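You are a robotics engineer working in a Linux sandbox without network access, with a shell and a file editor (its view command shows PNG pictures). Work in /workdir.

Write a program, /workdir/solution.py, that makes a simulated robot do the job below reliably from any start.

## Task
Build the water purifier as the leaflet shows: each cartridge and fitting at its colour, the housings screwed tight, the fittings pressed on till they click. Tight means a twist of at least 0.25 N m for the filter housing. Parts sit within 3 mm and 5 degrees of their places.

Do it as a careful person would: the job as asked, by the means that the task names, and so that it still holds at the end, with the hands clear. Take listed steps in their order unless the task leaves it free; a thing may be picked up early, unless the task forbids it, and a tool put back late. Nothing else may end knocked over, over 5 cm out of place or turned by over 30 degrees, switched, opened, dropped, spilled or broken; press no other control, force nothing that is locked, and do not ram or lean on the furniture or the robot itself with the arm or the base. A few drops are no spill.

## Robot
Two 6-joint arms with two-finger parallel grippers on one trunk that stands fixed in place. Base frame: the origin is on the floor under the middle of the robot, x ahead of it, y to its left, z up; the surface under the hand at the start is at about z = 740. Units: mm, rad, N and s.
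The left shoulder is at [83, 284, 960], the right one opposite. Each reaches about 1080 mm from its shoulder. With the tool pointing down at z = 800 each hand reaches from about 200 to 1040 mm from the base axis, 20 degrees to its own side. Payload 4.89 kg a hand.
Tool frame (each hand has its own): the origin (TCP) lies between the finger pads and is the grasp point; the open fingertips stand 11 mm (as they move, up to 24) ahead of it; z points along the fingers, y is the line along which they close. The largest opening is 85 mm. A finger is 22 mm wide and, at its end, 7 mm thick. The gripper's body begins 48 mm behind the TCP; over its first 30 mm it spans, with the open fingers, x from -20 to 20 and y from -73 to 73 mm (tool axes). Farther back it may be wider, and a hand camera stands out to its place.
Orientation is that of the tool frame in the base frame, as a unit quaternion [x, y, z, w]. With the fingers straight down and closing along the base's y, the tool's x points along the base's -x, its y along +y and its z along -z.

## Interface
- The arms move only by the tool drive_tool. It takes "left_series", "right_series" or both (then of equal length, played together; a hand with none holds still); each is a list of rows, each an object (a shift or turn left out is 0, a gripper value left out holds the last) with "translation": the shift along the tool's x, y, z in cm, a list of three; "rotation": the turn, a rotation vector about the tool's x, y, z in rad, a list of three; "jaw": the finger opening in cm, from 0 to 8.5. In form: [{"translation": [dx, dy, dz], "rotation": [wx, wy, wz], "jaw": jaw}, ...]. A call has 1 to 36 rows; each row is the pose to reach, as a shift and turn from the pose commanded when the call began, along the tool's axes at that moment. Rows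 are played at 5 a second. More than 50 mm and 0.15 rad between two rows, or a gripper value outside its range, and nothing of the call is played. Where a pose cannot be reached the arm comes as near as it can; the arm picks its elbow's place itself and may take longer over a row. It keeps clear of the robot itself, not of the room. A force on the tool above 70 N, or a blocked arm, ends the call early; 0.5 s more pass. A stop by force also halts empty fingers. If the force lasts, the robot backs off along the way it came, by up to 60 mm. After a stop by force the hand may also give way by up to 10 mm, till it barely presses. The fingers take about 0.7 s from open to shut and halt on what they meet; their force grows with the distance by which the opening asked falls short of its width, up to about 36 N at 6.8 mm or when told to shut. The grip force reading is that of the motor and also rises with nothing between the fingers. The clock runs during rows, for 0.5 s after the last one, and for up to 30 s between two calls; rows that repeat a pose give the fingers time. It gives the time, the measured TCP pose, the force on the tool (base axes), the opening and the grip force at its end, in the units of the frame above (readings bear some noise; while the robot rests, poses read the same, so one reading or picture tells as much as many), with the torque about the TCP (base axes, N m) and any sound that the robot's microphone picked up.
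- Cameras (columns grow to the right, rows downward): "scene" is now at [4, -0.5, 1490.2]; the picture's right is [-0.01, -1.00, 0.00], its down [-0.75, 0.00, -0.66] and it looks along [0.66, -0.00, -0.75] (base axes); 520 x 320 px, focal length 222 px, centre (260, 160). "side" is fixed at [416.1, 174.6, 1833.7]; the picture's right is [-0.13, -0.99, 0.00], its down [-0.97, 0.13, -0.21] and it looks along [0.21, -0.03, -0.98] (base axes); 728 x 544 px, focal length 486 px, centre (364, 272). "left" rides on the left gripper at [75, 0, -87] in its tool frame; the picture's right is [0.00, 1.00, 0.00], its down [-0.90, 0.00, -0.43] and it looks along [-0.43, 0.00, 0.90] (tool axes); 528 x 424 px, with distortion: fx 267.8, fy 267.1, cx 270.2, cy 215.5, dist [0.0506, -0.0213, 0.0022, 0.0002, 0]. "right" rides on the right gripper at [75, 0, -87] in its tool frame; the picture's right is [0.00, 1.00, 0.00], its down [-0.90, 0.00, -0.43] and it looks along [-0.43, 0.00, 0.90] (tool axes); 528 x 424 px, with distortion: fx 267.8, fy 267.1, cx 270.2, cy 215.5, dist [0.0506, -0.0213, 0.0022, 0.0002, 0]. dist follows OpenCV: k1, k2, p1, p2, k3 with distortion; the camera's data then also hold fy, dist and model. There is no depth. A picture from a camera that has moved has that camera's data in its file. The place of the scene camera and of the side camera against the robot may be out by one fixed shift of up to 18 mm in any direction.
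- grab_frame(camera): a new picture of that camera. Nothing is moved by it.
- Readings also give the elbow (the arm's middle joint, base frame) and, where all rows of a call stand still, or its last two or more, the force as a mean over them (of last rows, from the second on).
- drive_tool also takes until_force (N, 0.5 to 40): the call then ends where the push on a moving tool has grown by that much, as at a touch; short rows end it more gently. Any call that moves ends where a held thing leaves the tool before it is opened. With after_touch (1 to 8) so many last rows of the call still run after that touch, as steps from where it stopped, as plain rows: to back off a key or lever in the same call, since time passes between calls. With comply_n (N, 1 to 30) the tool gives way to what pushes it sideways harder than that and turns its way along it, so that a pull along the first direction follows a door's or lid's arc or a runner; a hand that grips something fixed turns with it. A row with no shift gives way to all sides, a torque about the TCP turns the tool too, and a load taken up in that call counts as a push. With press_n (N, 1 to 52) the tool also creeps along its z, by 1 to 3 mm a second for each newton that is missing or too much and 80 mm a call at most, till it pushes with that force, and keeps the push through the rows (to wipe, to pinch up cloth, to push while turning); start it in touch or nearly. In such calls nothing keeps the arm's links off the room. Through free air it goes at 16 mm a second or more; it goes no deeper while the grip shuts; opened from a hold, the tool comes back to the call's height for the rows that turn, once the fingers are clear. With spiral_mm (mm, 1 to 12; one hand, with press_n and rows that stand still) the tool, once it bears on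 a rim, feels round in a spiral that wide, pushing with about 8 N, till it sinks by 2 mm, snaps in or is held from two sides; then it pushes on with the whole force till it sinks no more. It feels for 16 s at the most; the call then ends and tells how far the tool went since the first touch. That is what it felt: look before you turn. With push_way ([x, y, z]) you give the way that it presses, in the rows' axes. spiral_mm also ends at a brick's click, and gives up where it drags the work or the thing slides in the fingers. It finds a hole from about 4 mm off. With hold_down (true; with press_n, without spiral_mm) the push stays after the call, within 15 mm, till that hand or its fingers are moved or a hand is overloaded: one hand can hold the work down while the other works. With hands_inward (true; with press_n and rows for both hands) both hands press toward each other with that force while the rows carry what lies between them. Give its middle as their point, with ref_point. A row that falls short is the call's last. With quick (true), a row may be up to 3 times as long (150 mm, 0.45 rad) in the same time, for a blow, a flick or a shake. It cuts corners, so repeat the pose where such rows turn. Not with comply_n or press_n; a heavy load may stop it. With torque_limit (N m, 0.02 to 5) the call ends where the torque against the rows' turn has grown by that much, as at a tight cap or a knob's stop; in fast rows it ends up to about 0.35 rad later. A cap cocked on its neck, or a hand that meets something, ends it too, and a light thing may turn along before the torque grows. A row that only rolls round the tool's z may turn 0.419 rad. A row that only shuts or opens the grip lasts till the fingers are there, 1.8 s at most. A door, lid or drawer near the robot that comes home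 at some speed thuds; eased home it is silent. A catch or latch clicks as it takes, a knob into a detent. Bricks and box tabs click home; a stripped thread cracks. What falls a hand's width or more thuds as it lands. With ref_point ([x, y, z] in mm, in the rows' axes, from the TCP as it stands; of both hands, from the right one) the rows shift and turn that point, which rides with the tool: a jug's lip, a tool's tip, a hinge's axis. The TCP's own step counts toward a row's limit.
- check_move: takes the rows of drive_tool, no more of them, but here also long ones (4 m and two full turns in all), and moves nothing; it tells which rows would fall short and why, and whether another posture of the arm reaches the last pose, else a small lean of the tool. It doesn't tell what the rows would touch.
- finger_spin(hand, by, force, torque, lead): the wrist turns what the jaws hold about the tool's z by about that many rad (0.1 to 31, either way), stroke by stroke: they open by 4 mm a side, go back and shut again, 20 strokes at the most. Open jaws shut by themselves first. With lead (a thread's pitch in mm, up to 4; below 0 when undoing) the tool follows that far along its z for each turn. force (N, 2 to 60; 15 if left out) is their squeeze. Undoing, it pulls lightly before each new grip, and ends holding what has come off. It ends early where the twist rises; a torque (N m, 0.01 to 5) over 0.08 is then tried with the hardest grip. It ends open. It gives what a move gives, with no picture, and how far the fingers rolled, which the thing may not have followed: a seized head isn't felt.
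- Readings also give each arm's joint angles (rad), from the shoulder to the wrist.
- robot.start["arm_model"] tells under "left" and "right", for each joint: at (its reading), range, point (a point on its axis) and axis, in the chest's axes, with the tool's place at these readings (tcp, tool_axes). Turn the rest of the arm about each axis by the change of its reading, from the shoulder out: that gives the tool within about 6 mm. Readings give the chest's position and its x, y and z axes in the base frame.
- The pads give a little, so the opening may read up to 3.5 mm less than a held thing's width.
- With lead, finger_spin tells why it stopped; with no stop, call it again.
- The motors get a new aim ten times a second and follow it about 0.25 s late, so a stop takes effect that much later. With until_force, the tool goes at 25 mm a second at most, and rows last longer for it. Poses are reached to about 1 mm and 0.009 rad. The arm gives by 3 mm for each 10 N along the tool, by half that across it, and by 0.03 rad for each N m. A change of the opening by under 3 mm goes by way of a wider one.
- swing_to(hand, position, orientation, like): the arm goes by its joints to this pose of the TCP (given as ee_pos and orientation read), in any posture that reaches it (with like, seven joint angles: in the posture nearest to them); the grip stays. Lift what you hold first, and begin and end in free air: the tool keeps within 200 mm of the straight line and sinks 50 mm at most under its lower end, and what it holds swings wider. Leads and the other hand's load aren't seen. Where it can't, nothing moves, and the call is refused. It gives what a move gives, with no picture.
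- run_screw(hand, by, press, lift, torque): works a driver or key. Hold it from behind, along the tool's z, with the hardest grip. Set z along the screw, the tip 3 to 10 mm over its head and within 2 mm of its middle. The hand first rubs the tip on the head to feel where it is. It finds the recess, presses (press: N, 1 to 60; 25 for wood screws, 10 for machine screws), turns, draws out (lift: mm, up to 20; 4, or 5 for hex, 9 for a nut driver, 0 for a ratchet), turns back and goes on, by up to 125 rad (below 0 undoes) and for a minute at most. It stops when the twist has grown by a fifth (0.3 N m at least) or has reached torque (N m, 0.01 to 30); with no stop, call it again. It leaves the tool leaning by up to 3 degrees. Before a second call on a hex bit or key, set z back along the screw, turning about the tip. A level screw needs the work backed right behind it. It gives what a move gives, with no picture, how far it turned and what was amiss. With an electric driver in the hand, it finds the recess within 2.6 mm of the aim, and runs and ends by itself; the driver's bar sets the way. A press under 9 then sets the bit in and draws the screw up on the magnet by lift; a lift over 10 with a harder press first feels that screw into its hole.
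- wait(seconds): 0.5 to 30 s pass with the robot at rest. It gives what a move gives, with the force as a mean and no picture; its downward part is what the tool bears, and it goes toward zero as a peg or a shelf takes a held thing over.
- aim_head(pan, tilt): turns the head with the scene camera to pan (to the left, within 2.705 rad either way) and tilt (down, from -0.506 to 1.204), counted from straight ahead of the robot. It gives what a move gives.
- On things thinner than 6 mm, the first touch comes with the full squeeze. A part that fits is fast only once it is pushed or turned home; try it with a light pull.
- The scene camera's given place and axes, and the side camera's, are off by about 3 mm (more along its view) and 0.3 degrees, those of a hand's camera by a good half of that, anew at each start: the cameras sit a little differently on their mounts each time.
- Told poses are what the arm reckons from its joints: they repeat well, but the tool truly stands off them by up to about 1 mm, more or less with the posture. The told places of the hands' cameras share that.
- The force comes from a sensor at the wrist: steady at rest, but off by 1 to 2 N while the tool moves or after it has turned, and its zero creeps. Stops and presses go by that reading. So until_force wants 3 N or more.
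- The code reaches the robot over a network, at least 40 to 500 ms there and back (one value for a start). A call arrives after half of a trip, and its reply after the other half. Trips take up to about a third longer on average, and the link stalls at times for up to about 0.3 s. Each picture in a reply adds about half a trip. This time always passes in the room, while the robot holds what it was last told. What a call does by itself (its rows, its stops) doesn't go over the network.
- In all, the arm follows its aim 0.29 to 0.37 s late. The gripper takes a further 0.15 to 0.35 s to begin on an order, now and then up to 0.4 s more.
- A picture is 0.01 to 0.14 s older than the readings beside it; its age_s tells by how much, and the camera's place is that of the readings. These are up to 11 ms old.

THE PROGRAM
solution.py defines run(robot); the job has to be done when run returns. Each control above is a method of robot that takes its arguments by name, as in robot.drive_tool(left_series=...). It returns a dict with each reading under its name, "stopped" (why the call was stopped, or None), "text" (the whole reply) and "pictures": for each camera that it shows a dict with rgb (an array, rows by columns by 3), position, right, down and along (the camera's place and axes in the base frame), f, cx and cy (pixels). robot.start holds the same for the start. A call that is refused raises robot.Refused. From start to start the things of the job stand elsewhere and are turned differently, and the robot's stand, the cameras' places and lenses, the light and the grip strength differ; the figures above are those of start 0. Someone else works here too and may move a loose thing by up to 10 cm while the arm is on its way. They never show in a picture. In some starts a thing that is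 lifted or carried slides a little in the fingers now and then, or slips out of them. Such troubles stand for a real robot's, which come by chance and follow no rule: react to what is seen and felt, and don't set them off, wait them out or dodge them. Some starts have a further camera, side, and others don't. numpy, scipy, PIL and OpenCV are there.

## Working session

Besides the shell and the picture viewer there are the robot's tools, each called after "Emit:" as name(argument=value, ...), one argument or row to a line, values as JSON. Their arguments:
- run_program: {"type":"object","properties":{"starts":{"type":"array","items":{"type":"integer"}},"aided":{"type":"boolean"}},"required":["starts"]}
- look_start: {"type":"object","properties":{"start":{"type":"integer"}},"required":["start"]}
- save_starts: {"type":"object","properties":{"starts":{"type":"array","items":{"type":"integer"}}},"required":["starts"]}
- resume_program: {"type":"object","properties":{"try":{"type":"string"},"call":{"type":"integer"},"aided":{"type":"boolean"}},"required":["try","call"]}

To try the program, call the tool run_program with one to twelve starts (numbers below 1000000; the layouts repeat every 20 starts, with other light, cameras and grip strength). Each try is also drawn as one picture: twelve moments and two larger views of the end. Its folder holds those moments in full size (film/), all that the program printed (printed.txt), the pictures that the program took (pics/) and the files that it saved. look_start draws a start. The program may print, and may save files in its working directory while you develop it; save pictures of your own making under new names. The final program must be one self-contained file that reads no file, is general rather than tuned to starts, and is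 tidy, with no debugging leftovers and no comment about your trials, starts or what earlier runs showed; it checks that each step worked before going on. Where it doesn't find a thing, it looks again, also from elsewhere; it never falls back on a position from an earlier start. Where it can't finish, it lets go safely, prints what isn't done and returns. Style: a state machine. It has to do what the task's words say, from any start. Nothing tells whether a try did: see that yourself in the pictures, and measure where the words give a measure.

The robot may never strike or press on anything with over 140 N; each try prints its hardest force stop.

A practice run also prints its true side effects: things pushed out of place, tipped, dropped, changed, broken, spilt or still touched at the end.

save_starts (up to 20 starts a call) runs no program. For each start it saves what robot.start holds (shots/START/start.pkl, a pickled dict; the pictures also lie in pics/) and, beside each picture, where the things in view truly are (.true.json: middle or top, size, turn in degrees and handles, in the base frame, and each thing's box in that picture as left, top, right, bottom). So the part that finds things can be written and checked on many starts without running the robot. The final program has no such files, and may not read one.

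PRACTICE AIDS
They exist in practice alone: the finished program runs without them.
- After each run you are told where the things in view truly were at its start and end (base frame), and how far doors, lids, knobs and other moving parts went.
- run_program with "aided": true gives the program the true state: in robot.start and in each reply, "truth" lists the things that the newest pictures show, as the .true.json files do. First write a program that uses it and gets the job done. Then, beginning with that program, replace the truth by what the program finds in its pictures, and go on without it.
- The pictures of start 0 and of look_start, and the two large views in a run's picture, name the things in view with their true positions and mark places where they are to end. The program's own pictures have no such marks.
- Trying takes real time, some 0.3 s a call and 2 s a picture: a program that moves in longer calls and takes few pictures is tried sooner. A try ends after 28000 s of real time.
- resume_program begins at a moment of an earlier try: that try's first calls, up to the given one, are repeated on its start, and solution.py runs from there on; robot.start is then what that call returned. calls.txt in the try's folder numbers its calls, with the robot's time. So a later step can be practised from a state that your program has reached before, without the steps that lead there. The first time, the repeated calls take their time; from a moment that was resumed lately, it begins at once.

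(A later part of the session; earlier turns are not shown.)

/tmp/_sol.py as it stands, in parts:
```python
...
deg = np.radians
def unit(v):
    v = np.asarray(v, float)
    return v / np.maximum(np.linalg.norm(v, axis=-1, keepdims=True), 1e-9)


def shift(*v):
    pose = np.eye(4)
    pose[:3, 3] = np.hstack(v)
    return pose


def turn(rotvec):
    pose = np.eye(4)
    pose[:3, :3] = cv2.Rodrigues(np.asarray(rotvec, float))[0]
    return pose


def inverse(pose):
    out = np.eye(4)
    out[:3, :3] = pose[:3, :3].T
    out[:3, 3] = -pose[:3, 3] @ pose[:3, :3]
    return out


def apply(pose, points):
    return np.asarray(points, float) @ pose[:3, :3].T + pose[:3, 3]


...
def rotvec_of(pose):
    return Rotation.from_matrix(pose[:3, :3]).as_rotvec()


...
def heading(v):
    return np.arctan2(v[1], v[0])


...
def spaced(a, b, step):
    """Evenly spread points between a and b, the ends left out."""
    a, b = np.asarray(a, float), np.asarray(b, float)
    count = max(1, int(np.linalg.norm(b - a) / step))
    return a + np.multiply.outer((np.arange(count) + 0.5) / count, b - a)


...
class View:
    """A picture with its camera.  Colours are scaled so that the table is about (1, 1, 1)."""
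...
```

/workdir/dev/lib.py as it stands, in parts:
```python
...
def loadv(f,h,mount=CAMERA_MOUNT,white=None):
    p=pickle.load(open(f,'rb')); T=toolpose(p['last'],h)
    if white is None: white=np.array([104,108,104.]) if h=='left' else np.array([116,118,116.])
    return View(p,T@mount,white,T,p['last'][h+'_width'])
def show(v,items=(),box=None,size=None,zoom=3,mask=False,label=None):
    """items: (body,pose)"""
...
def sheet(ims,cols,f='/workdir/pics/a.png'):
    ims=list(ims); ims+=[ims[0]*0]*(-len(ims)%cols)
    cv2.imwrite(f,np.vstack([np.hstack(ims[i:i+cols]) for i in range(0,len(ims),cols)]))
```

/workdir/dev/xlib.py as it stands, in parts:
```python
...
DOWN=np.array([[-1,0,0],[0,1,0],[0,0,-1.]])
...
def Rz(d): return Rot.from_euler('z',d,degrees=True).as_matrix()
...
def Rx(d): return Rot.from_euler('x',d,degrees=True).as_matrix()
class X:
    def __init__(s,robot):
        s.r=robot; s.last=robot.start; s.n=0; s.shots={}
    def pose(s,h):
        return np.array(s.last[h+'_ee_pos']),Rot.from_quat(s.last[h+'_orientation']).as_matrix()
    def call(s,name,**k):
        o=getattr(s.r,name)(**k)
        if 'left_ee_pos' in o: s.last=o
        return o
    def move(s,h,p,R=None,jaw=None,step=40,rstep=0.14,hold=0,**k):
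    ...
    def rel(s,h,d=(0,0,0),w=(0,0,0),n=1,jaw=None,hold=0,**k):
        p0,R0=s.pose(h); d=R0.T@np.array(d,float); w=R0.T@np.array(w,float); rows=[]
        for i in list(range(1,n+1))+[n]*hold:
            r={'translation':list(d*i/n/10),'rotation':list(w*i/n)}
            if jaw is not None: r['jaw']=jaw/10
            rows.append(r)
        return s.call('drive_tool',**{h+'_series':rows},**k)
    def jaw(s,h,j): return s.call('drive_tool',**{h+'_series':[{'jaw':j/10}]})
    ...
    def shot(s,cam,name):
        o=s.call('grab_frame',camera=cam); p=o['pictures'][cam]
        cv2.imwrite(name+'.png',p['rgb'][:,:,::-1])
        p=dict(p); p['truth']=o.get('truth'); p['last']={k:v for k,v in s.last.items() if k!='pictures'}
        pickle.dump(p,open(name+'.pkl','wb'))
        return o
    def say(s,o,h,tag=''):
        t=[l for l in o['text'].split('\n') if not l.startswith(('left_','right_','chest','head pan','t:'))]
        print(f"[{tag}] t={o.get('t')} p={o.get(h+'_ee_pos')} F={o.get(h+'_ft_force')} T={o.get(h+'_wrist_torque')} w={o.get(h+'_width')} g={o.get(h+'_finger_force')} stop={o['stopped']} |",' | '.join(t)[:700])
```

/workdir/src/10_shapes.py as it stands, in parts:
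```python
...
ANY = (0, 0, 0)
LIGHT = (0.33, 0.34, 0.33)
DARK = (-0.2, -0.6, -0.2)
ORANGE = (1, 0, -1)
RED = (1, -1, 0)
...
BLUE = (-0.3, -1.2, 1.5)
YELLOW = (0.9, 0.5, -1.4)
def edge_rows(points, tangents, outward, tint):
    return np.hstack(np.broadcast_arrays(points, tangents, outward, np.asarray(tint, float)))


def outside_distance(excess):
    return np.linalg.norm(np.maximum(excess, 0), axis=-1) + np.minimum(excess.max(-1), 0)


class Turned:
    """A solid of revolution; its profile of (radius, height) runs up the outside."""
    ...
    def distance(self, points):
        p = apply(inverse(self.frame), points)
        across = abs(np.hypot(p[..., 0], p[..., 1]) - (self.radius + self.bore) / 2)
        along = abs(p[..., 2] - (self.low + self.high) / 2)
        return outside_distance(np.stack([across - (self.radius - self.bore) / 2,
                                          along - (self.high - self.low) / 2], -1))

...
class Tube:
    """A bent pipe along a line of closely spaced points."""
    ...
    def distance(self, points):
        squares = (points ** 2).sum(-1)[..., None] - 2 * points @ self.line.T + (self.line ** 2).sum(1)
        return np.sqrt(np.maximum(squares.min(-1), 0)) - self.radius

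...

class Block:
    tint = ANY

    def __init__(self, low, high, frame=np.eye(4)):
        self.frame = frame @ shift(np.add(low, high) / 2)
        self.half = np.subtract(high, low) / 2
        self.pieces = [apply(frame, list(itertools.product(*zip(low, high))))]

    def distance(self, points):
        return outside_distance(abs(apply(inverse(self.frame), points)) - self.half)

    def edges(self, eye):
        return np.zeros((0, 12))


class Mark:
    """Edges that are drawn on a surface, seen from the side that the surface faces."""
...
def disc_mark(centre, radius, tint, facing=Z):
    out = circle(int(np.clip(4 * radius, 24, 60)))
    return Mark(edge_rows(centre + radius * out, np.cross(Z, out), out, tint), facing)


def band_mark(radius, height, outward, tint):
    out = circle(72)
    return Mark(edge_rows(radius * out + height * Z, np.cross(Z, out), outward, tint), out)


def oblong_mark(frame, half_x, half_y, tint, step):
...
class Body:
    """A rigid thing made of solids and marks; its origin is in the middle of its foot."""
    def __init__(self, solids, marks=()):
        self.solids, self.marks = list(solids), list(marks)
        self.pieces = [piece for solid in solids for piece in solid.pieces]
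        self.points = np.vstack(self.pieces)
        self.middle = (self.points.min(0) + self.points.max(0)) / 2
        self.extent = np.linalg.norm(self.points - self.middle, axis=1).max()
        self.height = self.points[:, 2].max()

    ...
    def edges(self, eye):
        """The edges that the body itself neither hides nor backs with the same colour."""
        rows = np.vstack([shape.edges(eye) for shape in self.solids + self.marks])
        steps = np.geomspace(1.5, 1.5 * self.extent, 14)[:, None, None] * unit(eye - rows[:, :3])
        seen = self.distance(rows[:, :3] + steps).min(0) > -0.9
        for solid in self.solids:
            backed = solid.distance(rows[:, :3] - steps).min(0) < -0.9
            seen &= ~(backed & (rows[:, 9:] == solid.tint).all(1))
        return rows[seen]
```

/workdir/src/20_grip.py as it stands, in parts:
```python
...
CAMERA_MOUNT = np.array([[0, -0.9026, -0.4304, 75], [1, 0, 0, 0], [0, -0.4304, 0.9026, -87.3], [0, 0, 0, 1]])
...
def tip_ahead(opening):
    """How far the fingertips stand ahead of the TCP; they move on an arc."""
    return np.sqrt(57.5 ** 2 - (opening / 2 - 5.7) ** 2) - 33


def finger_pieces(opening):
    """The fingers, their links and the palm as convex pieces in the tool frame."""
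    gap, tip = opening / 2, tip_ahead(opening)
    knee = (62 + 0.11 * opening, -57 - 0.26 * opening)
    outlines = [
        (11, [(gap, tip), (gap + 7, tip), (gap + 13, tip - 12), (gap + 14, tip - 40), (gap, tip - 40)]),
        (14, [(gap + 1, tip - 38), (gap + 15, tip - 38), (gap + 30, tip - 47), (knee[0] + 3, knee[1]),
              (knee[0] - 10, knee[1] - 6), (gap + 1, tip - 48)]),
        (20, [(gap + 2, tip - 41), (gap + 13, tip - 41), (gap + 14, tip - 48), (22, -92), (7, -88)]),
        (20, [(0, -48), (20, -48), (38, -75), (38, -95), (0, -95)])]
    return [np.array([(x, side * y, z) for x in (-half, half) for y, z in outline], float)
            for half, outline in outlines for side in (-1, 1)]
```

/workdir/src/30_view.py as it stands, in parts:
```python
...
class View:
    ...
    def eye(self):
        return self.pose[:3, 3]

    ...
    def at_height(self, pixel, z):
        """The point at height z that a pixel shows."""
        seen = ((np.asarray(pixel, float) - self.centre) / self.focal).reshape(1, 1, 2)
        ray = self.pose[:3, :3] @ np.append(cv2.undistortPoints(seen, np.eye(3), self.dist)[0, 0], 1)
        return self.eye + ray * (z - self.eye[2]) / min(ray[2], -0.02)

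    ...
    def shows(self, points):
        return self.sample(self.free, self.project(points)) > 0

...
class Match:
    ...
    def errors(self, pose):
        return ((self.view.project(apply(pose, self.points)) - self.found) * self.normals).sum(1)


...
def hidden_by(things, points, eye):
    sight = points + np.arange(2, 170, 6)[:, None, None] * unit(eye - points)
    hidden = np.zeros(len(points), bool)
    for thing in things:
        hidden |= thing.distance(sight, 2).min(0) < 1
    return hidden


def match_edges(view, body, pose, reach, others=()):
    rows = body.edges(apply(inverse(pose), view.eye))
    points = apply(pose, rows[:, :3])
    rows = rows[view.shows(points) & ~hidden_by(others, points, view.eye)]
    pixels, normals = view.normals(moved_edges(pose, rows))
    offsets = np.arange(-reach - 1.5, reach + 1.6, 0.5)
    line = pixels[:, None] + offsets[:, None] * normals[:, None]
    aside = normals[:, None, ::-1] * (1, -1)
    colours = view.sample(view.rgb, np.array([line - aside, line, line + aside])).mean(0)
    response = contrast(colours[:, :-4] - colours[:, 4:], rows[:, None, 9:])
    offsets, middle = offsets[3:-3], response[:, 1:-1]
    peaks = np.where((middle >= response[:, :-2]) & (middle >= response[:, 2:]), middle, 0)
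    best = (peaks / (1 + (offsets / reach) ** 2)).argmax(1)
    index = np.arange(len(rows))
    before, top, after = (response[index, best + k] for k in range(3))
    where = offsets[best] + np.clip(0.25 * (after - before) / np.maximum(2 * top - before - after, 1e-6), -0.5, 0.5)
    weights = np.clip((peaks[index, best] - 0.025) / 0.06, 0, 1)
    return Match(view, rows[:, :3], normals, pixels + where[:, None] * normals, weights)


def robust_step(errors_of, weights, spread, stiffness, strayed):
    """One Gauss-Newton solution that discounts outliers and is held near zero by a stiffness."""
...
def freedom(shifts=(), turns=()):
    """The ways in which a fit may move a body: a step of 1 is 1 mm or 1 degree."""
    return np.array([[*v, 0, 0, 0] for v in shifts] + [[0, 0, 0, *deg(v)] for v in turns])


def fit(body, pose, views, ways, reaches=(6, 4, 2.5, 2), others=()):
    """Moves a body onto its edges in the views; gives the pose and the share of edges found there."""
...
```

```bash
cd /workdir/dev; cat > ../src/15_parts.py <<'E'

# ------------------------------------------------------------------ the kit

DECK = 32.0
BOSS_TOP = DECK + 12
BOSS_X = (-84.5, 0.0, 84.5)
BOSS_Y = 30.2
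PEG_X = (-98.7, -34.25, 34.25, 98.7)
PEG_Y = -40.2


def base_body():
    on_white = (-0.7, 0, -0.3)
    solids = [Block((-127, -67, 0), (127, 67, DECK - 1))]
    for x, tint in zip(BOSS_X, ((0, 0.3, -1), DARK, on_white)):
        at = shift(x, BOSS_Y, 0)
        solids.append(Turned([(23, DECK), (23, BOSS_TOP)], None, at))
        solids.append(Turned([(5.7, BOSS_TOP), (5.7, DECK + 26), (4.7, DECK + 27)], tint, at))
    solids += [Turned([(5, DECK), (5, DECK + 14)], None, shift(x, PEG_Y, 0)) for x in PEG_X]
    tints = ((-0.8, -0.3, 0.3), (0, -0.2, -0.8), (0, -0.5, -0.5), DARK)
    marks = [disc_mark(np.array([x, PEG_Y, DECK]), 13, tint) for x, tint in zip(PEG_X, tints)]
    marks += [oblong_mark(shift(x, -9, DECK), 18, 4.3, tint, 2) for x, tint in zip(BOSS_X[1:], (DARK, on_white))]
    marks.append(oblong_mark(shift(0, 0, DECK - 1.1), 127.7, 67.7, LIGHT, 8))
    return Body(solids, marks)


BASE = base_body()

E
python3 - <<'E'
s=open('../src/10_shapes.py').read()
s=s.replace('''class Block:
    tint = ANY
''','''class Block:
    tint = None
''').replace('''        return outside_distance(abs(apply(inverse(self.frame), points)) - self.half)

    def edges(self, eye):
        return np.zeros((0, 12))
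''','''        return outside_distance(abs(apply(inverse(self.frame), points)) - self.half)
''').replace('''        self.solids, self.marks = list(solids), list(marks)
''','''        self.solids, self.marks = list(solids), list(marks)
        self.tinted = [solid for solid in solids if solid.tint is not None]
''').replace('self.solids + self.marks]','self.tinted + self.marks]').replace('''        for solid in self.solids:
            backed''','''        for solid in self.tinted:
            backed''')
open('../src/10_shapes.py','w').write(s)
s=open('../src/20_grip.py').read()
s=s.replace("(20, [(0, -48), (20, -48), (38, -75), (38, -95), (0, -95)])]","(14, [(0, -50), (16, -50), (28, -60), (0, -60)]),\n        (30, [(0, -67), (30, -67), (38, -95), (0, -95)])]")
s+='''
def pads_body():
    """The outlines of the wide open fingertips as the hand's own camera sees them."""
    gap, tip = 42.6, tip_ahead(85.2)
    lines = (((11, gap + 1.5, tip - 3.7), (11, gap + 6, tip - 3.7), Z),
             ((-6, gap, tip - 0.5), (8, gap, tip - 0.5), -Y),
             ((-10.7, gap, tip - 7), (-10.7, gap, tip - 33), -Y),
             ((11, gap + 6.6, tip - 1.5), (11, gap + 6.6, tip - 7), Y))
    rows = [edge_rows(spaced(a, b, 0.7) * side, unit(np.subtract(b, a)) * side, out * side, DARK)
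            for a, b, out in lines for side in ((1, -1, 1), (1, 1, 1))]
    return Body([Block((-1, -1, -1), (1, 1, 1))], [Mark(np.vstack(rows), unit(X - Z))])


PADS = pads_body()

'''
open('../src/20_grip.py','w').write(s)
s=open('../src/30_view.py').read()
s+='''
def calibrate(views, base):
    """Finds how a camera sits on its hand from views of the base and of the fingertips."""
    def arrange(amounts):
        mount = shift(amounts[:3]) @ CAMERA_MOUNT @ turn(deg(amounts[3:6]))
        for view in views:
            view.pose = view.tool @ mount
        return mount, shift(amounts[6:9]) @ base @ turn(deg(amounts[9]) * Z)

    total = np.zeros(10)
    stiffness = np.array([0.3] * 3 + [30] * 3 + [0.001] * 4)
    for reach in (9, 6, 4, 2, 2):
        pose = arrange(total)[1]
        on_base = [match_edges(view, BASE, pose, reach) for view in views]
        on_pads = [match_edges(view, PADS, view.tool, reach, masked=False) for view in views]
        weights = np.concatenate([m.weights for m in on_base + on_pads])

        def errors_of(step):
            pose = arrange(total + step)[1]
            return np.concatenate([m.errors(pose) for m in on_base] + [m.errors(m.view.tool) for m in on_pads])

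        total = total + robust_step(errors_of, weights, reach / 4, stiffness, total)
    return *arrange(total), float(np.mean(weights * np.exp(-0.5 * errors_of(0) ** 2)))

'''
s=s.replace('''def match_edges(view, body, pose, reach, others=()):''','''def match_edges(view, body, pose, reach, others=(), masked=True):''').replace('''    points = apply(pose, rows[:, :3])
    rows = rows[view.shows(points) & ~hidden_by(others, points, view.eye)]
''','''    if masked:
        points = apply(pose, rows[:, :3])
        rows = rows[view.shows(points) & ~hidden_by(others, points, view.eye)]
''')
open('../src/30_view.py','w').write(s)
E
cat > fitparts.py <<'E'
from lib import *
from scipy.optimize import minimize
D='/workdir/runs/003_start0/'
cal={}
for h,n in (('left',7),('right',6)):
  for sel in ([0],[0,1,4 if h=='left' else 3],range(n)):
    vs=[loadv(D+f'base_{h[0]}{k}.pkl',h) for k in sel]
    M,P,q=calibrate(vs,shift(671,42,740)@turn(deg(-95)*Z)); cal[h]=(M,P)
    print(h,M[:3,3]-CAMERA_MOUNT[:3,3],np.degrees(rotvec_of(inverse(CAMERA_MOUNT)@M)),P[:3,3],np.degrees(heading(P[:,0])),q)
pickle.dump(cal,open('cal0.pkl','wb'))
def spoutline(h0,h1,R,drop):
    a=np.linspace(0,np.pi,34)
    return np.vstack([spaced((0,0,h0),(0,0,h1),3),np.stack([0*a,-R+R*np.cos(a),h1+R*np.sin(a)],1),spaced((0,-2*R,h1),(0,-2*R,h1-drop),3)])
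SIDE=turn(-np.pi/2*Y)
parts=dict(
 bung=('left',3,(528,37,0,0),[6,8,12,20,1],lambda g:Body([Turned([(g[0]-1,0),(g[0],1),(g[0],g[1])],ORANGE),Turned([(g[2],g[1]),(g[2],g[3]-g[4]),(g[2]-g[4],g[3])],ORANGE)])),
 knob=('right',3,(552,-56,0,0),[9,12,13.7,27,2],lambda g:Body([Turned([(g[0],0),(g[0],g[1])],RED),Turned([(g[2],g[1]),(g[2],g[3]-g[4]),(g[2]-g[4],g[3])],RED)])),
 gauge=('right',3,(940,-232,0,0),[9,14,17.5,29,1.5,15.5],lambda g:Body([Turned([(g[0],0),(g[0],g[1])],YELLOW),Turned([(g[2],g[1]),(g[2],g[3]-g[4]),(g[2]-g[4],g[3])],YELLOW)],[disc_mark(g[3]*Z,g[5],(-.3,0,1))])),
 elbow=('right',3,(563.7,-211,4,-131),[9.3,33,2,24,7,20,5.5,22.5],lambda g:Body([Turned([(g[0],0),(g[0],g[1]-g[2]),(g[0]-g[2],g[1])],BLUE),Turned([(g[4],0),(g[4],g[5])],BLUE,shift(0,0,g[3])@SIDE),Turned([(g[6],g[5]),(g[6],g[7])],None,shift(0,0,g[3])@SIDE)])),
 ring=('left',4,(583,250,13,0),[24.3,29.5,3,.5],lambda g:Body([Turned([(g[0]+g[3],0),(g[1]-g[3],0),(g[1],g[2]/2),(g[1]-g[3],g[2]),(g[0]+g[3],g[2]),(g[0],g[2]/2)],DARK,hollow=True)])),
 carb=('right',3,(702,-194,4,0),[19,90,6.3],lambda g:Body([Turned([(g[0],0),(g[0],g[1])],DARK)],[disc_mark(g[1]*Z,g[2],DARK)])),
 hous=('left',3,(763,315,4,0),[29,115,3,8,96,108,29.5],lambda g:Body([Turned([(g[0],0),(g[0],g[1]-g[2]),(g[0]-g[2],g[1])],BLUE)],[band_mark(g[6],g[3],Z,BLUE),band_mark(g[6],g[4],-Z,BLUE),band_mark(g[6],g[5],Z,BLUE)])),
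 spout=('right',5,(712,-290,4,-90),[9,24,4,85,30,12,3],lambda g:Body([Turned([(g[0],0),(g[0],g[1]-g[6]),(g[0]-g[6],g[1])],ANY),Tube(spoutline(g[1],g[3],g[4],g[5]),g[2])])),
)
if __name__=='__main__':
 ims=[]
 for name in sys.argv[1:]:
    h,n,p0,g0,mk=parts[name]
    M,B=cal[h]; vs=[loadv(D+f'{name}_{h[0]}{k}.pkl',h,M) for k in range(n)]
    if name=='spout':
        from geo import tri
        def rr(k,u,v):
            px=np.array([527-(258-110+u*220/330),423-(208-110+v*220/330)]); p=vs[k].at_height(px,700); return vs[k].eye,unit(p-vs[k].eye)
        print([tri([rr(*a) for a in L]) for L in ([(1,148,178),(2,181,172),(3,147,183),(4,166,178)],[(1,268,143),(2,62,158),(3,266,148),(0,166,243)],[(1,222,88),(2,117,94),(3,205,40)])])
    P=shift(p0[0],p0[1],B[2,3]+p0[2])@turn(deg(p0[3])*Z); g=np.array(g0,float)
    ways=freedom([X,Y],[Z] if name in('elbow','spout') else [])
    P,q=fit(mk(g),P,vs,ways,(10,8,6,4,2)); print(name,'start',P[:3,3],q)
    for it in range(3):
        b=mk(g)
        def cost(x):
            b=mk(x[3:]); p=shift(x[0],x[1],0)@P@turn(deg(x[2])*Z*(name in('elbow','spout'))); e=[]
            for v in vs:
                m=match_edges(v,b,p,3 if it else 5); er=m.errors(p); e.append(m.weights*np.exp(-.5*(er/(1. if it else 2))**2))
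            return -np.mean(np.concatenate(e))+1e-4*((x[3:]-g0)**2).sum()
        x0=np.r_[0,0,0,g]
        r=minimize(cost,x0,method='Nelder-Mead',options=dict(maxfev=250,initial_simplex=np.vstack([x0,x0+np.eye(len(x0))*(.5 if it else 1.5)])))
        g=r.x[3:]; P=shift(r.x[0],r.x[1],0)@P@turn(deg(r.x[2])*Z*(name in('elbow','spout')))
    P,q=fit(mk(g),P,vs,ways); print(name,g,P[:3,3],np.degrees(heading(P[:,0])),q)
    print('  free z',fit(mk(g),P,vs,freedom([X,Y,Z]))[0][:3,3]-P[:3,3],' single',[(fit(mk(g),P,[v],ways)[0][:2,3]-P[:2,3]) for v in vs])
    ims+=[show(v,[(mk(g),P)],size=330,label=name) for v in vs[-3:]]
 sheet(ims,6)
E
export OMP_NUM_THREADS=1 OPENBLAS_NUM_THREADS=1; time python3 fitparts.py bung knob gauge elbow ring carb hous spout
```

```text
left [ 1.12 -0.68 -0.3 ] [-0.1   0.05  0.17] [670.93  43.98 738.94] -95.99481726498367 0.935906152843192
left [ 0.64 -0.58 -0.91] [0.3  0.01 0.2 ] [669.87  43.95 738.94] -96.03135986108319 0.901884854541776
left [ 0.96 -0.49 -0.86] [ 0.13 -0.02  0.24] [670.02  43.88 739.71] -96.05528039341209 0.8691558430496363
right [-1.02 -0.19  3.19] [-0.11  0.12  0.04] [670.55  43.54 739.65] -96.03932617084664 0.9299591355357728
right [-1.37 -0.32  2.74] [0.2  0.19 0.04] [669.7   43.64 739.76] -95.97438633800745 0.9017469914759683
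right [-1.2  -0.33  2.9 ] [0.1  0.2  0.05] [669.84  43.57 740.08] -95.99081560122835 0.8810293919308155
bung start [528.    37.19 739.71] 0.7112287354051371
bung [ 5.37 10.3  11.74 20.41  0.41] [527.59  37.07 739.71] 0.0 0.9462299732460463
  free z [ 0. -0. -0.]  single [array([-0.06,  0.02]), array([0.02, 0.01]), array([ 0.03, -0.02])]
knob start [552.15 -56.72 740.08] 0.7592320109314071
knob [ 9.   13.5  13.62 27.66  2.14] [551.96 -56.79 740.08] 0.0 0.8564783093217144
  free z [-0.09  0.    0.17]  single [array([-0.09,  0.16]), array([-0.15, -0.35]), array([0.35, 0.06])]
gauge start [ 940.28 -231.3   740.08] 0.6595251167135522
gauge [ 8.71 16.81 17.15 29.66  0.39 15.05] [ 940.   -231.95  740.08] 0.0 0.9139046493831663
  free z [ 0.01  0.02 -0.05]  single [array([0.01, 0.1 ]), array([ 0.09, -0.12]), array([-0.09,  0.01])]
elbow start [ 563.9  -211.21  744.08] 0.83146192010883
elbow [ 9.25 32.78  2.5  23.92  6.83 20.12  6.54 23.19] [ 563.9  -211.29  744.08] -130.45919990053417 0.8724738438751604
  free z [ 0.03 -0.01 -0.1 ]  single [array([ 0.04, -0.05]), array([0.03, 0.24]), array([ 0.05, -0.08])]
ring start [583.31 250.11 752.71] 0.665070081435792
ring [23.67 29.78  3.69  1.06] [583.15 250.11 752.71] 0.0 0.788712588923806
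  free z [-0.    0.    0.01]  single [array([-0.07, -0.06]), array([-0.04,  0.17]), array([0.04, 0.05]), array([ 0.31, -0.15])]
carb start [ 701.58 -194.37  744.08] 0.525833187981107
carb [19.67 90.73  6.3 ] [ 702.18 -194.53  744.08] 0.0 0.8504104100466091
  free z [-0.  0.  0.]  single [array([-0.09, -0.12]), array([0.01, 0.36]), array([ 0.13, -0.16])]
hous start [763.1  314.81 743.71] 0.4749022398208392
hous [ 29.26 114.99   2.46   9.63  96.75 108.99  28.61] [762.95 314.82 743.71] 0.0 0.6169875124399596
  free z [-0.11 -0.    0.24]  single [array([-0.87,  0.12]), array([ 0.11, -0.13]), array([0.46, 0.12])]
[array([ 699.84, -289.72,  782.6 ]), array([ 639.42, -290.77,  827.42]), array([ 669.71, -289.92,  871.02])]
spout start [ 705.49 -289.23  744.08] 0.3718003583387763
spout [ 8.9  26.66  4.28 89.07 28.92 13.07  4.81] [ 697.6  -289.63  744.08] -88.82047477840945 0.492973646763672
  free z [0.   0.   0.84]  single [array([ 5.97, -1.32]), array([-0.5 , -0.41]), array([0.01, 3.99]), array([ 0.34, -0.34]), array([0.05, 0.33])]
real	1m6.140s
user	1m5.918s
sys	0m0.123s
```

View /workdir/pics/a.png

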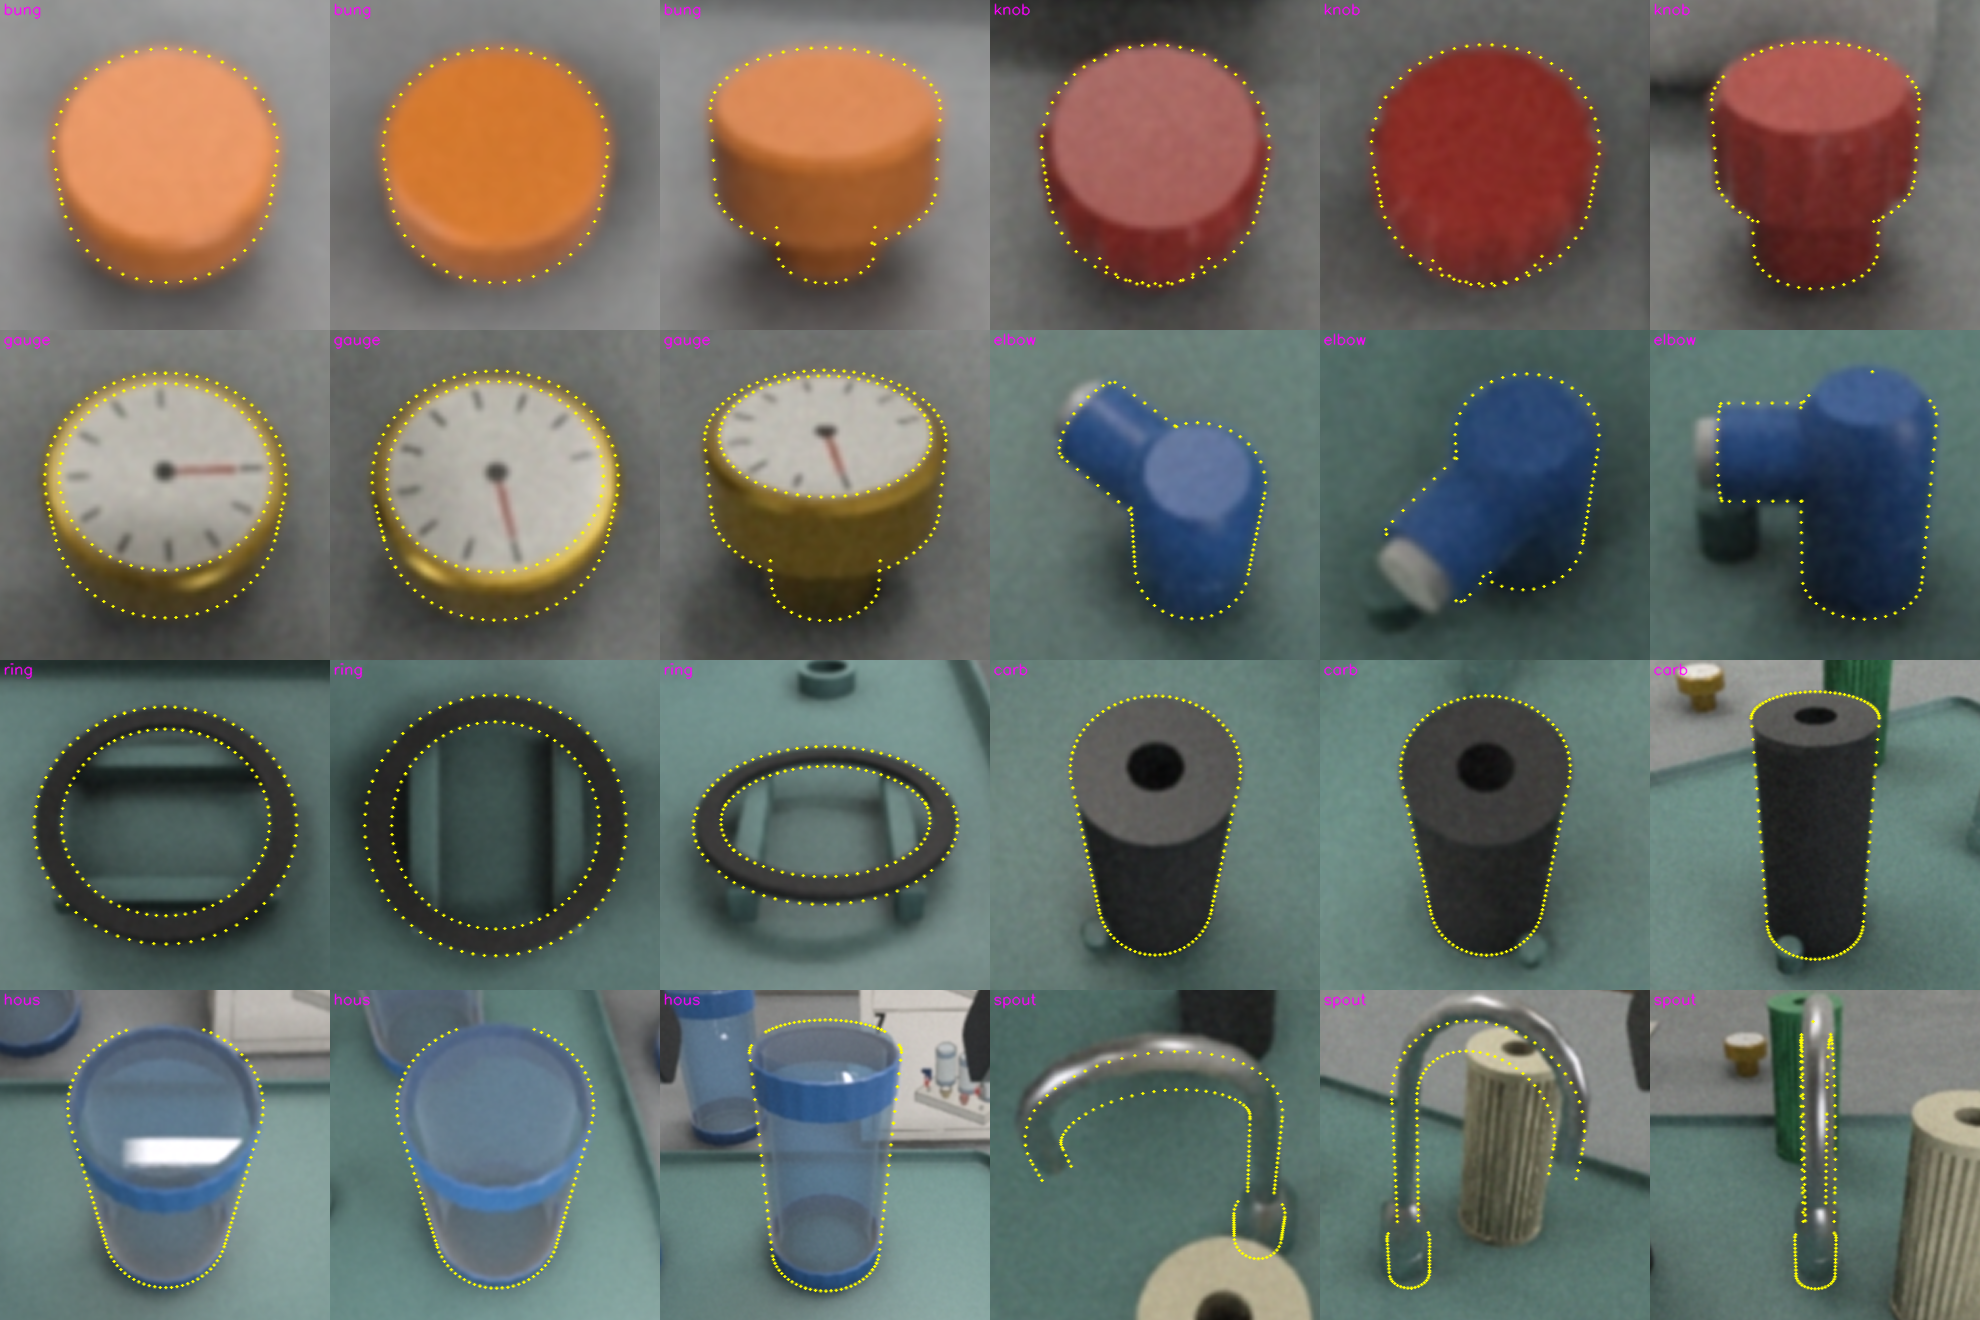

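```bash
cd /workdir/dev; python3 - <<'E'
s=open('../src/10_shapes.py').read()
a=s.index('    def edges(self, eye):\n        """The edges that the body')
s=s[:a]+'''    def edges(self, eye):
        """The edges that the body itself neither hides nor backs with the same colour."""
        groups = [shape.edges(eye) for shape in self.tinted + self.marks]
        rows = np.vstack(groups)
        outline = np.arange(len(rows)) < sum(map(len, groups[:len(self.tinted)]))
        steps = np.geomspace(1.5, 1.5 * self.extent, 14)[:, None, None] * unit(eye - rows[:, :3])
        seen = self.distance(rows[:, :3] + steps).min(0) > -1.1
        for solid in self.tinted:
            backed = solid.distance(rows[:, :3] - steps).min(0) < -1.6
            seen &= ~(outline & backed & (rows[:, 9:] == solid.tint).all(1))
        return rows[seen]

'''
open('../src/10_shapes.py','w').write(s)
s=open('fitparts.py').read()
s=s.replace("[29,115,3,8,96,108,29.5]","[29,115,2.5,9,97,109]").replace("band_mark(g[6]","band_mark(g[0]").replace("(712,-290,4,-90),[9,24,4,85,30,12,3]","(699.8,-289.7,4,-89),[9,37,4,96,30,13,3]")
open('fitparts.py','w').write(s)
E
export OMP_NUM_THREADS=1 OPENBLAS_NUM_THREADS=1; time python3 fitparts.py carb hous spout | tail -n +7
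cat > x3.py <<'E'
import pickle
SIDE=turn(-np.pi/2*Y)
M_=dict(
 bung=Body([Turned([(4.5,0),(5.4,1),(5.4,10.3)],ORANGE),Turned([(11.75,10.3),(11.75,19.9),(11.3,20.4)],ORANGE)]),
 ring=Body([Turned([(24.7,0),(28.7,0),(29.75,1.8),(28.7,3.6),(24.7,3.6),(23.7,1.8)],DARK,hollow=True)]),
 carb=Body([Turned([(19.6,0),(19.6,90.6)],DARK)],[disc_mark(90.6*Z,6.3,DARK)]),
 hous=Body([Turned([(29.2,0),(29.2,112.5),(26.7,115)],BLUE)],[band_mark(29.2,9,Z,BLUE),band_mark(29.2,97,-Z,BLUE),band_mark(29.2,109,Z,BLUE)]),
 knob=Body([Turned([(9,0),(9,13.5)],RED),Turned([(13.6,13.5),(13.6,25.5),(11.5,27.6)],RED)]),
)
cal=pickle.load(open('/workdir/dev/cal0.pkl','rb'))
class Ex(XX):
    def T(s,h):
        p,R=s.pose(h); T=np.eye(4); T[:3,:3]=R; T[:3,3]=p; return T
    def look(s,h,name):
        o=s.shot(h,name); T=s.T(h)
        return View(o['pictures'][h],T@cal[h][0],np.array([110.,113,110]),T,s.last[h+'_width'])
    def tr(s,*names):
        print('    truth',[(t['name'][:6],t['centre'],t['yaw'],t['tilt'],t['foot_top_z']) for t in s.last['truth'] if any(n in t['name'] for n in names)])
    def pickplace(s,h,name,src,dst,depth,wid,tn,yaw=0,force=6,hover=20,squeeze=8,yaw0=0):
        b=M_[name]; R0=Rz(yaw0)@DOWN
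        gz=b.height-depth+tip_ahead(wid)
        p,_=s.pose(h); s.move(h,[p[0],p[1],1000]); s.move(h,[src[0],src[1],1000],R0,jaw=85)
        s.move(h,np.add(src,[0,0,b.height+50]),hold=1)
        v=s.look(h,name+'_a'); P,q=fit(b,shift(src),[v],freedom([X,Y])); src=P[:3,3]; print(name,'at',src,q)
        s.say(s.move(h,src+[0,0,b.height+35],R0,jaw=min(85,wid+14)),h,'hover')
        s.say(s.move(h,src+gz*Z,R0,step=12),h,'down'); print('   want',src+gz*Z)
        s.say(s.jaw(h,wid-squeeze),h,'shut'); s.tr(tn)
        s.say(s.rel(h,[0,0,20],n=3),h,'lift'); s.tr(tn)
        zc=900+gz
        s.move(h,[src[0],src[1],zc]); R=Rz(yaw)@DOWN
        s.move(h,[dst[0],dst[1],zc],R); s.move(h,dst+(gz+hover)*Z,R,hold=1)
        v=s.look(h,name+'_b'); T=s.T(h)
        Bp,q=fit(BASE,cal[h][1],[v],freedom([X,Y],[Z])); print('  base',Bp[:3,3]-cal[h][1][:3,3],q)
        P0=shift(T[:3,3]+T[:3,2]*gz)
        for ways in (freedom([T[:3,0]]),freedom([T[:3,0],T[:3,1]]),freedom([T[:3,0],T[:3,2]],[T[:3,1]]),freedom([X,Y,Z],[X,Y])):
            P,q=fit(b,P0,[v],ways); print('  inhand',P[:3,3]-P0[:3,3],np.degrees(P[:2,2]),round(q,2))
        s.say(s.move(h,dst+(gz+hover)*Z,R),h,'fine'); print('   want',dst+gz*Z); s.tr(tn)
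        s.say(s.move(h,dst+(gz-5)*Z,R,step=2,until_force=force),h,'insert'); s.tr(tn,'base')
E
cat > x3a.py <<'E'
def run(robot):
    x=Ex(robot); x.move('right',[450,-400,1050],DOWN)
    B=cal['left'][1]; h='left'
    x.pickplace(h,'ring',(583,250,752.7),apply(B,[0,BOSS_Y,DECK]),6,59,'ring',-6,hover=30,squeeze=5)
    x.say(x.jaw(h,70),h,'open'); x.rel(h,[0,0,70],n=4); x.tr('ring'); x.look(h,'ring_c')
    x.move(h,[690,44,1000]); x.move(h,[500,350,1050],DOWN)
    B=cal['right'][1]; h='right'
    x.pickplace(h,'carb',(702,-194,744.1),apply(B,[0,BOSS_Y,BOSS_TOP]),30,39,'carbon',-6)
    x.say(x.rel(h,n=8,press_n=20),h,'press'); x.tr('carbon')
    x.say(x.jaw(h,60),h,'open'); x.rel(h,[0,0,70],n=4); x.tr('carbon'); x.look(h,'carb_c')
    x.move(h,[690,44,1000]); x.move(h,[500,-350,1050],DOWN)
    B=cal['left'][1]; h='left'
    x.pickplace(h,'bung',(528,37,739.7),apply(B,[0,BOSS_Y,BOSS_TOP+80]),9,24,'bung',-6,hover=16)
    x.say(x.rel(h,n=8,press_n=20),h,'press'); x.tr('bung')
    x.say(x.jaw(h,60),h,'open'); x.rel(h,[0,0,50],n=4); x.tr('bung','carbon'); x.look(h,'bung_c')
    x.pickplace(h,'hous',(763,315,743.7),apply(B,[0,BOSS_Y,DECK+3+40]),28,58,'hous',-6,hover=75)
    x.say(x.rel(h,[0,0,-40],n=20,until_force=6),h,'down'); x.tr('hous'); x.look(h,'hous_c')
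E
sed 's/^class X:/class XX:/' xlib.py > xlib2.py; cat ../src/[0-9]*.py xlib2.py x3.py x3a.py > ../solution.py
```

```text
carb start [ 702.21 -194.37  744.08] 0.5615424478771499
carb [19.71 90.65  6.52] [ 702.17 -194.51  744.08] 0.0 0.8696128953733824
  free z [-0.01  0.    0.03]  single [array([-0.08, -0.11]), array([-0.01,  0.37]), array([ 0.2 , -0.22])]
hous start [762.6  314.72 743.71] 0.46933091066182725
hous [ 28.88 115.16   2.33  14.05  95.5  112.44] [762.75 314.98 743.71] 0.0 0.6786538303797756
  free z [-0.11 -0.    0.14]  single [array([-0.38, -0.06]), array([ 0.39, -0.09]), array([ 0.13, -0.  ])]
[array([ 699.84, -289.72,  782.6 ]), array([ 639.42, -290.77,  827.43]), array([ 669.71, -289.92,  871.02])]
spout start [ 699.37 -290.49  744.08] 0.493883102060487
spout [10.09 37.4   3.88 97.16 30.06 12.15  4.1 ] [ 699.91 -290.91  744.08] -90.35620185351318 0.5110010775391569
  free z [ 0.01  0.02 -0.4 ]  single [array([1.24, 0.31]), array([0.14, 0.64]), array([-0.18, -1.6 ]), array([-1.42,  1.37]), array([3.32, 0.1 ])]
real	0m28.147s
user	0m27.924s
sys	0m0.153s
```

View /workdir/pics/a.png

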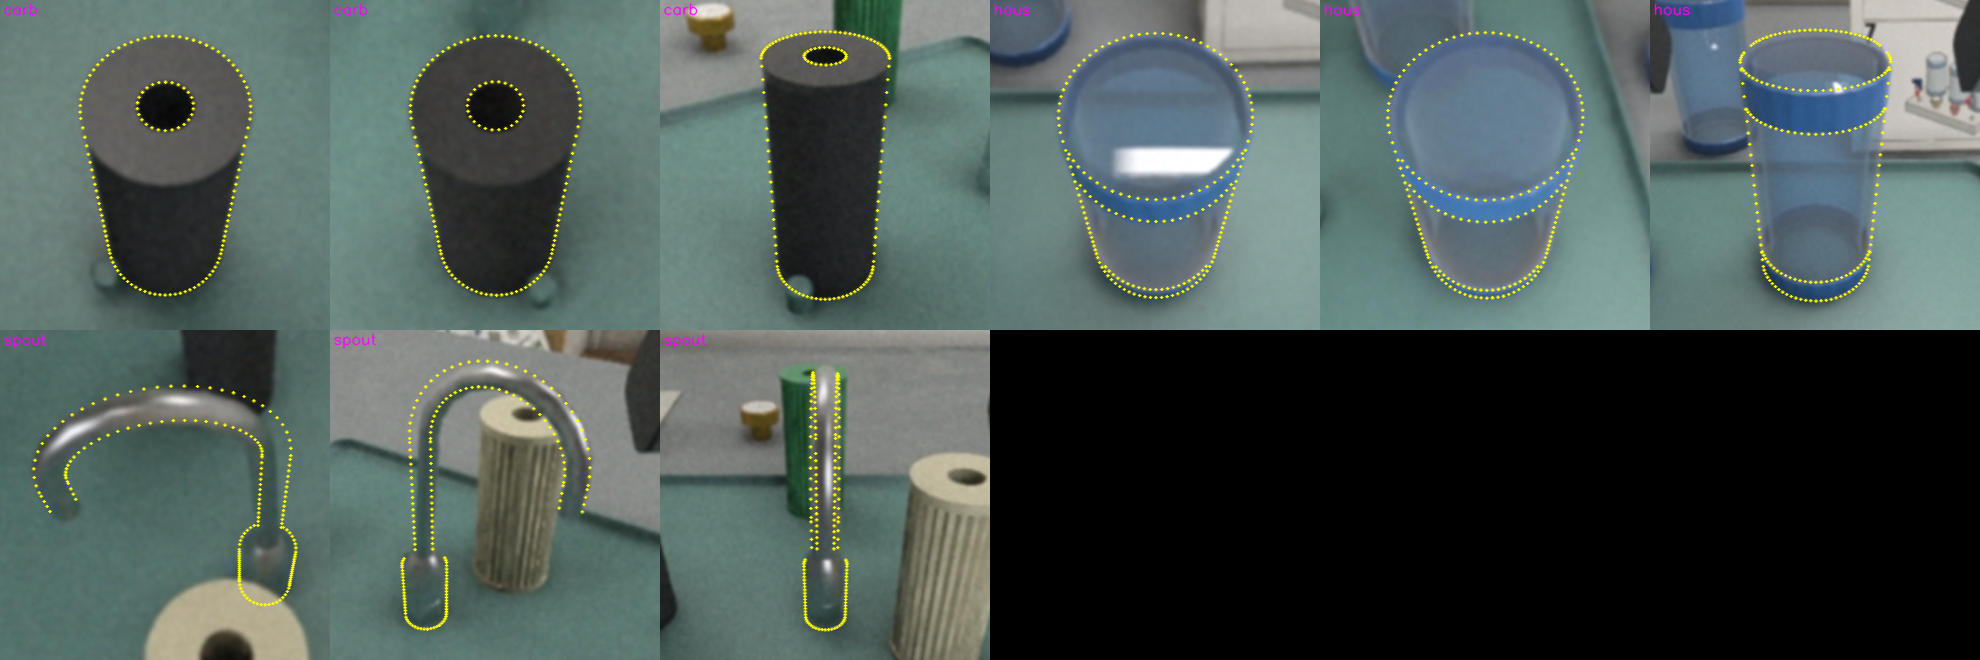

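Emit:
run_program(
  starts=[0],
  aided=true,
)

```text
start 0: the program ran to its end; ended at 125 s after 75 calls; force stops 0; side effects: wf housing2 is still touched; picture: runs/004_start0/film.png
truly, at the start (base frame, mm): purifier base middle [670.0, 44.0, 768.0], turned -96.0 degrees; sealing ring middle [583.0, 430.0, 754.0], turned -90.0 degrees; sediment cartridge middle [678.0, -341.0, 789.0], turned -142.0 degrees; top bung middle [492.0, 265.0, 750.0], turned -3.0 degrees; sealing ring middle [583.0, 340.0, 754.0], turned -90.0 degrees; carbon cartridge middle [702.0, -194.0, 789.0], turned -66.0 degrees; top bung middle [528.0, 37.0, 750.0], turned -106.0 degrees; sealing ring middle [583.0, 250.0, 754.0], turned -90.0 degrees; membrane cartridge middle [810.0, -284.0, 789.0], turned 77.0 degrees; top bung middle [821.0, 55.0, 750.0], turned 159.0 degrees; filter housing middle [746.0, 429.0, 801.0], turned 162.0 degrees; filter housing middle [894.0, 392.0, 797.0], turned -177.0 degrees; filter housing middle [763.0, 315.0, 801.0], turned 135.0 degrees; inlet elbow middle [568.0, -206.0, 760.0], turned -131.0 degrees; pressure gauge middle [940.0, -232.0, 754.0], turned 48.0 degrees; tap knob middle [552.0, -56.0, 753.0], turned 41.0 degrees
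truly, at the end (base frame, mm): purifier base middle [670.0, 44.0, 768.0], turned -96.0 degrees; sealing ring middle [583.0, 430.0, 754.0], turned -90.0 degrees; sediment cartridge middle [678.0, -341.0, 789.0], turned -142.0 degrees; top bung middle [492.0, 265.0, 750.0], turned -3.0 degrees; sealing ring middle [583.0, 340.0, 754.0], turned -90.0 degrees; carbon cartridge middle [701.0, 40.0, 829.0], turned -72.0 degrees; top bung middle [701.0, 40.0, 874.0], turned -111.0 degrees; sealing ring middle [699.0, 41.0, 773.0], turned -96.0 degrees; membrane cartridge middle [810.0, -284.0, 789.0], turned 76.0 degrees; top bung middle [821.0, 55.0, 750.0], turned 159.0 degrees; filter housing middle [746.0, 429.0, 801.0], turned 162.0 degrees; filter housing middle [894.0, 392.0, 797.0], turned -177.0 degrees; filter housing middle [700.0, 41.0, 841.0], turned 129.0 degrees; inlet elbow middle [568.0, -206.0, 760.0], turned -131.0 degrees; pressure gauge middle [940.0, -232.0, 754.0], turned 48.0 degrees; tap knob middle [552.0, -56.0, 753.0], turned 41.0 degrees
7, -2.967]
   want [762.51 314.86 850.27]
[shut] t=103.0 p=[762.2, 314.6, 851.0] F=[0.1, 0.6, -0.7] T=[-0.08, 0.02, 0.01] w=58.0 g=35.7 stop=None | left joints allow a turn about the tool's z of: [2.967, -2.967]
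    truth [('filter', [746.0, 429.0, 801.0], 162.0, 0, [744.0, 859.0]), ('filter', [894.0, 392.0, 797.0], -177.0, 0, [740.0, 855.0]), ('filter', [763.0, 315.0, 802.0], 135.0, 0, [744.0, 859.0])]
[lift] t=104.4 p=[762.2, 314.8, 870.2] F=[0.2, -0.9, -2.0] T=[0.12, 0.04, 0.01] w=58.0 g=35.3 stop=None | left joints allow a turn about the tool's z of: [2.967, -2.967]
    truth [('filter', [746.0, 429.0, 801.0], 162.0, 0, [744.0, 859.0]), ('filter', [894.0, 392.0, 797.0], -177.0, 0, [740.0, 855.0]), ('filter', [763.0, 315.0, 821.0], 135.0, 0, [763.0, 878.0])]
  base [-0.4  -0.06  0.  ] 0.8314407563941723
  inhand [ 0.02 -0.   -0.  ] [0. 0.] 0.53
  inhand [ 0.01 -0.37 -0.  ] [0. 0.] 0.55
  inhand [ 0.56 -0.06  0.09] [-0.36  0.04] 0.54
  inhand [ 0.2  -0.7   0.12] [-0.2   0.27] 0.57
[fine] t=110.9 p=[700.2, 40.6, 996.2] F=[0.1, 0.1, -1.0] T=[-0.01, 0.02, 0.0] w=58.0 g=35.0 stop=None | left joints allow a turn about the tool's z of: [3.316, -2.793]
   want [700.05  40.69 921.28]
    truth [('filter', [746.0, 429.0, 801.0], 162.0, 0, [744.0, 859.0]), ('filter', [894.0, 392.0, 797.0], -177.0, 0, [740.0, 855.0]), ('filter', [701.0, 40.0, 947.0], 129.0, 0, [889.0, 1004.0])]
[insert] t=120.8 p=[700.1, 41.2, 915.9] F=[0.1, -0.6, -1.5] T=[0.07, 0.02, 0.01] w=58.0 g=34.8 stop=None | left joints allow a turn about the tool's z of: [3.316, -2.793]
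    truth [('purifi', [670.0, 44.0, 768.0], -96.0, 0, [740.0, 797.0]), ('filter', [746.0, 429.0, 801.0], 162.0, 0, [744.0, 859.0]), ('filter', [894.0, 392.0, 797.0], -177.0, 0, [740.0, 855.0]), ('filter', [701.0, 41.0, 867.0], 129.0, 0, [809.0, 925.0])]
[down] t=124.5 p=[699.4, 40.9, 890.3] F=[-0.5, -0.3, 0.4] T=[0.06, 0.02, 0.0] w=58.0 g=35.3 stop=stopped in row 15 (left hand): the force on the tool changed by as much as was asked; the commanded pose now lies on the row's line, as far along as the tool got | left joints allow a turn about the tool's z of: [3.316, -2.793] | stopped in row 15 (left hand): the force on the tool changed by as much as was asked; the commanded pose now lies on the row's line, as far along as the tool got
    truth [('filter', [746.0, 429.0, 801.0], 162.0, 0, [744.0, 859.0]), ('filter', [894.0, 392.0, 797.0], -177.0, 0, [740.0, 855.0]), ('filter', [700.0, 41.0, 841.0], 129.0, 0, [783.0, 898.0])]
```

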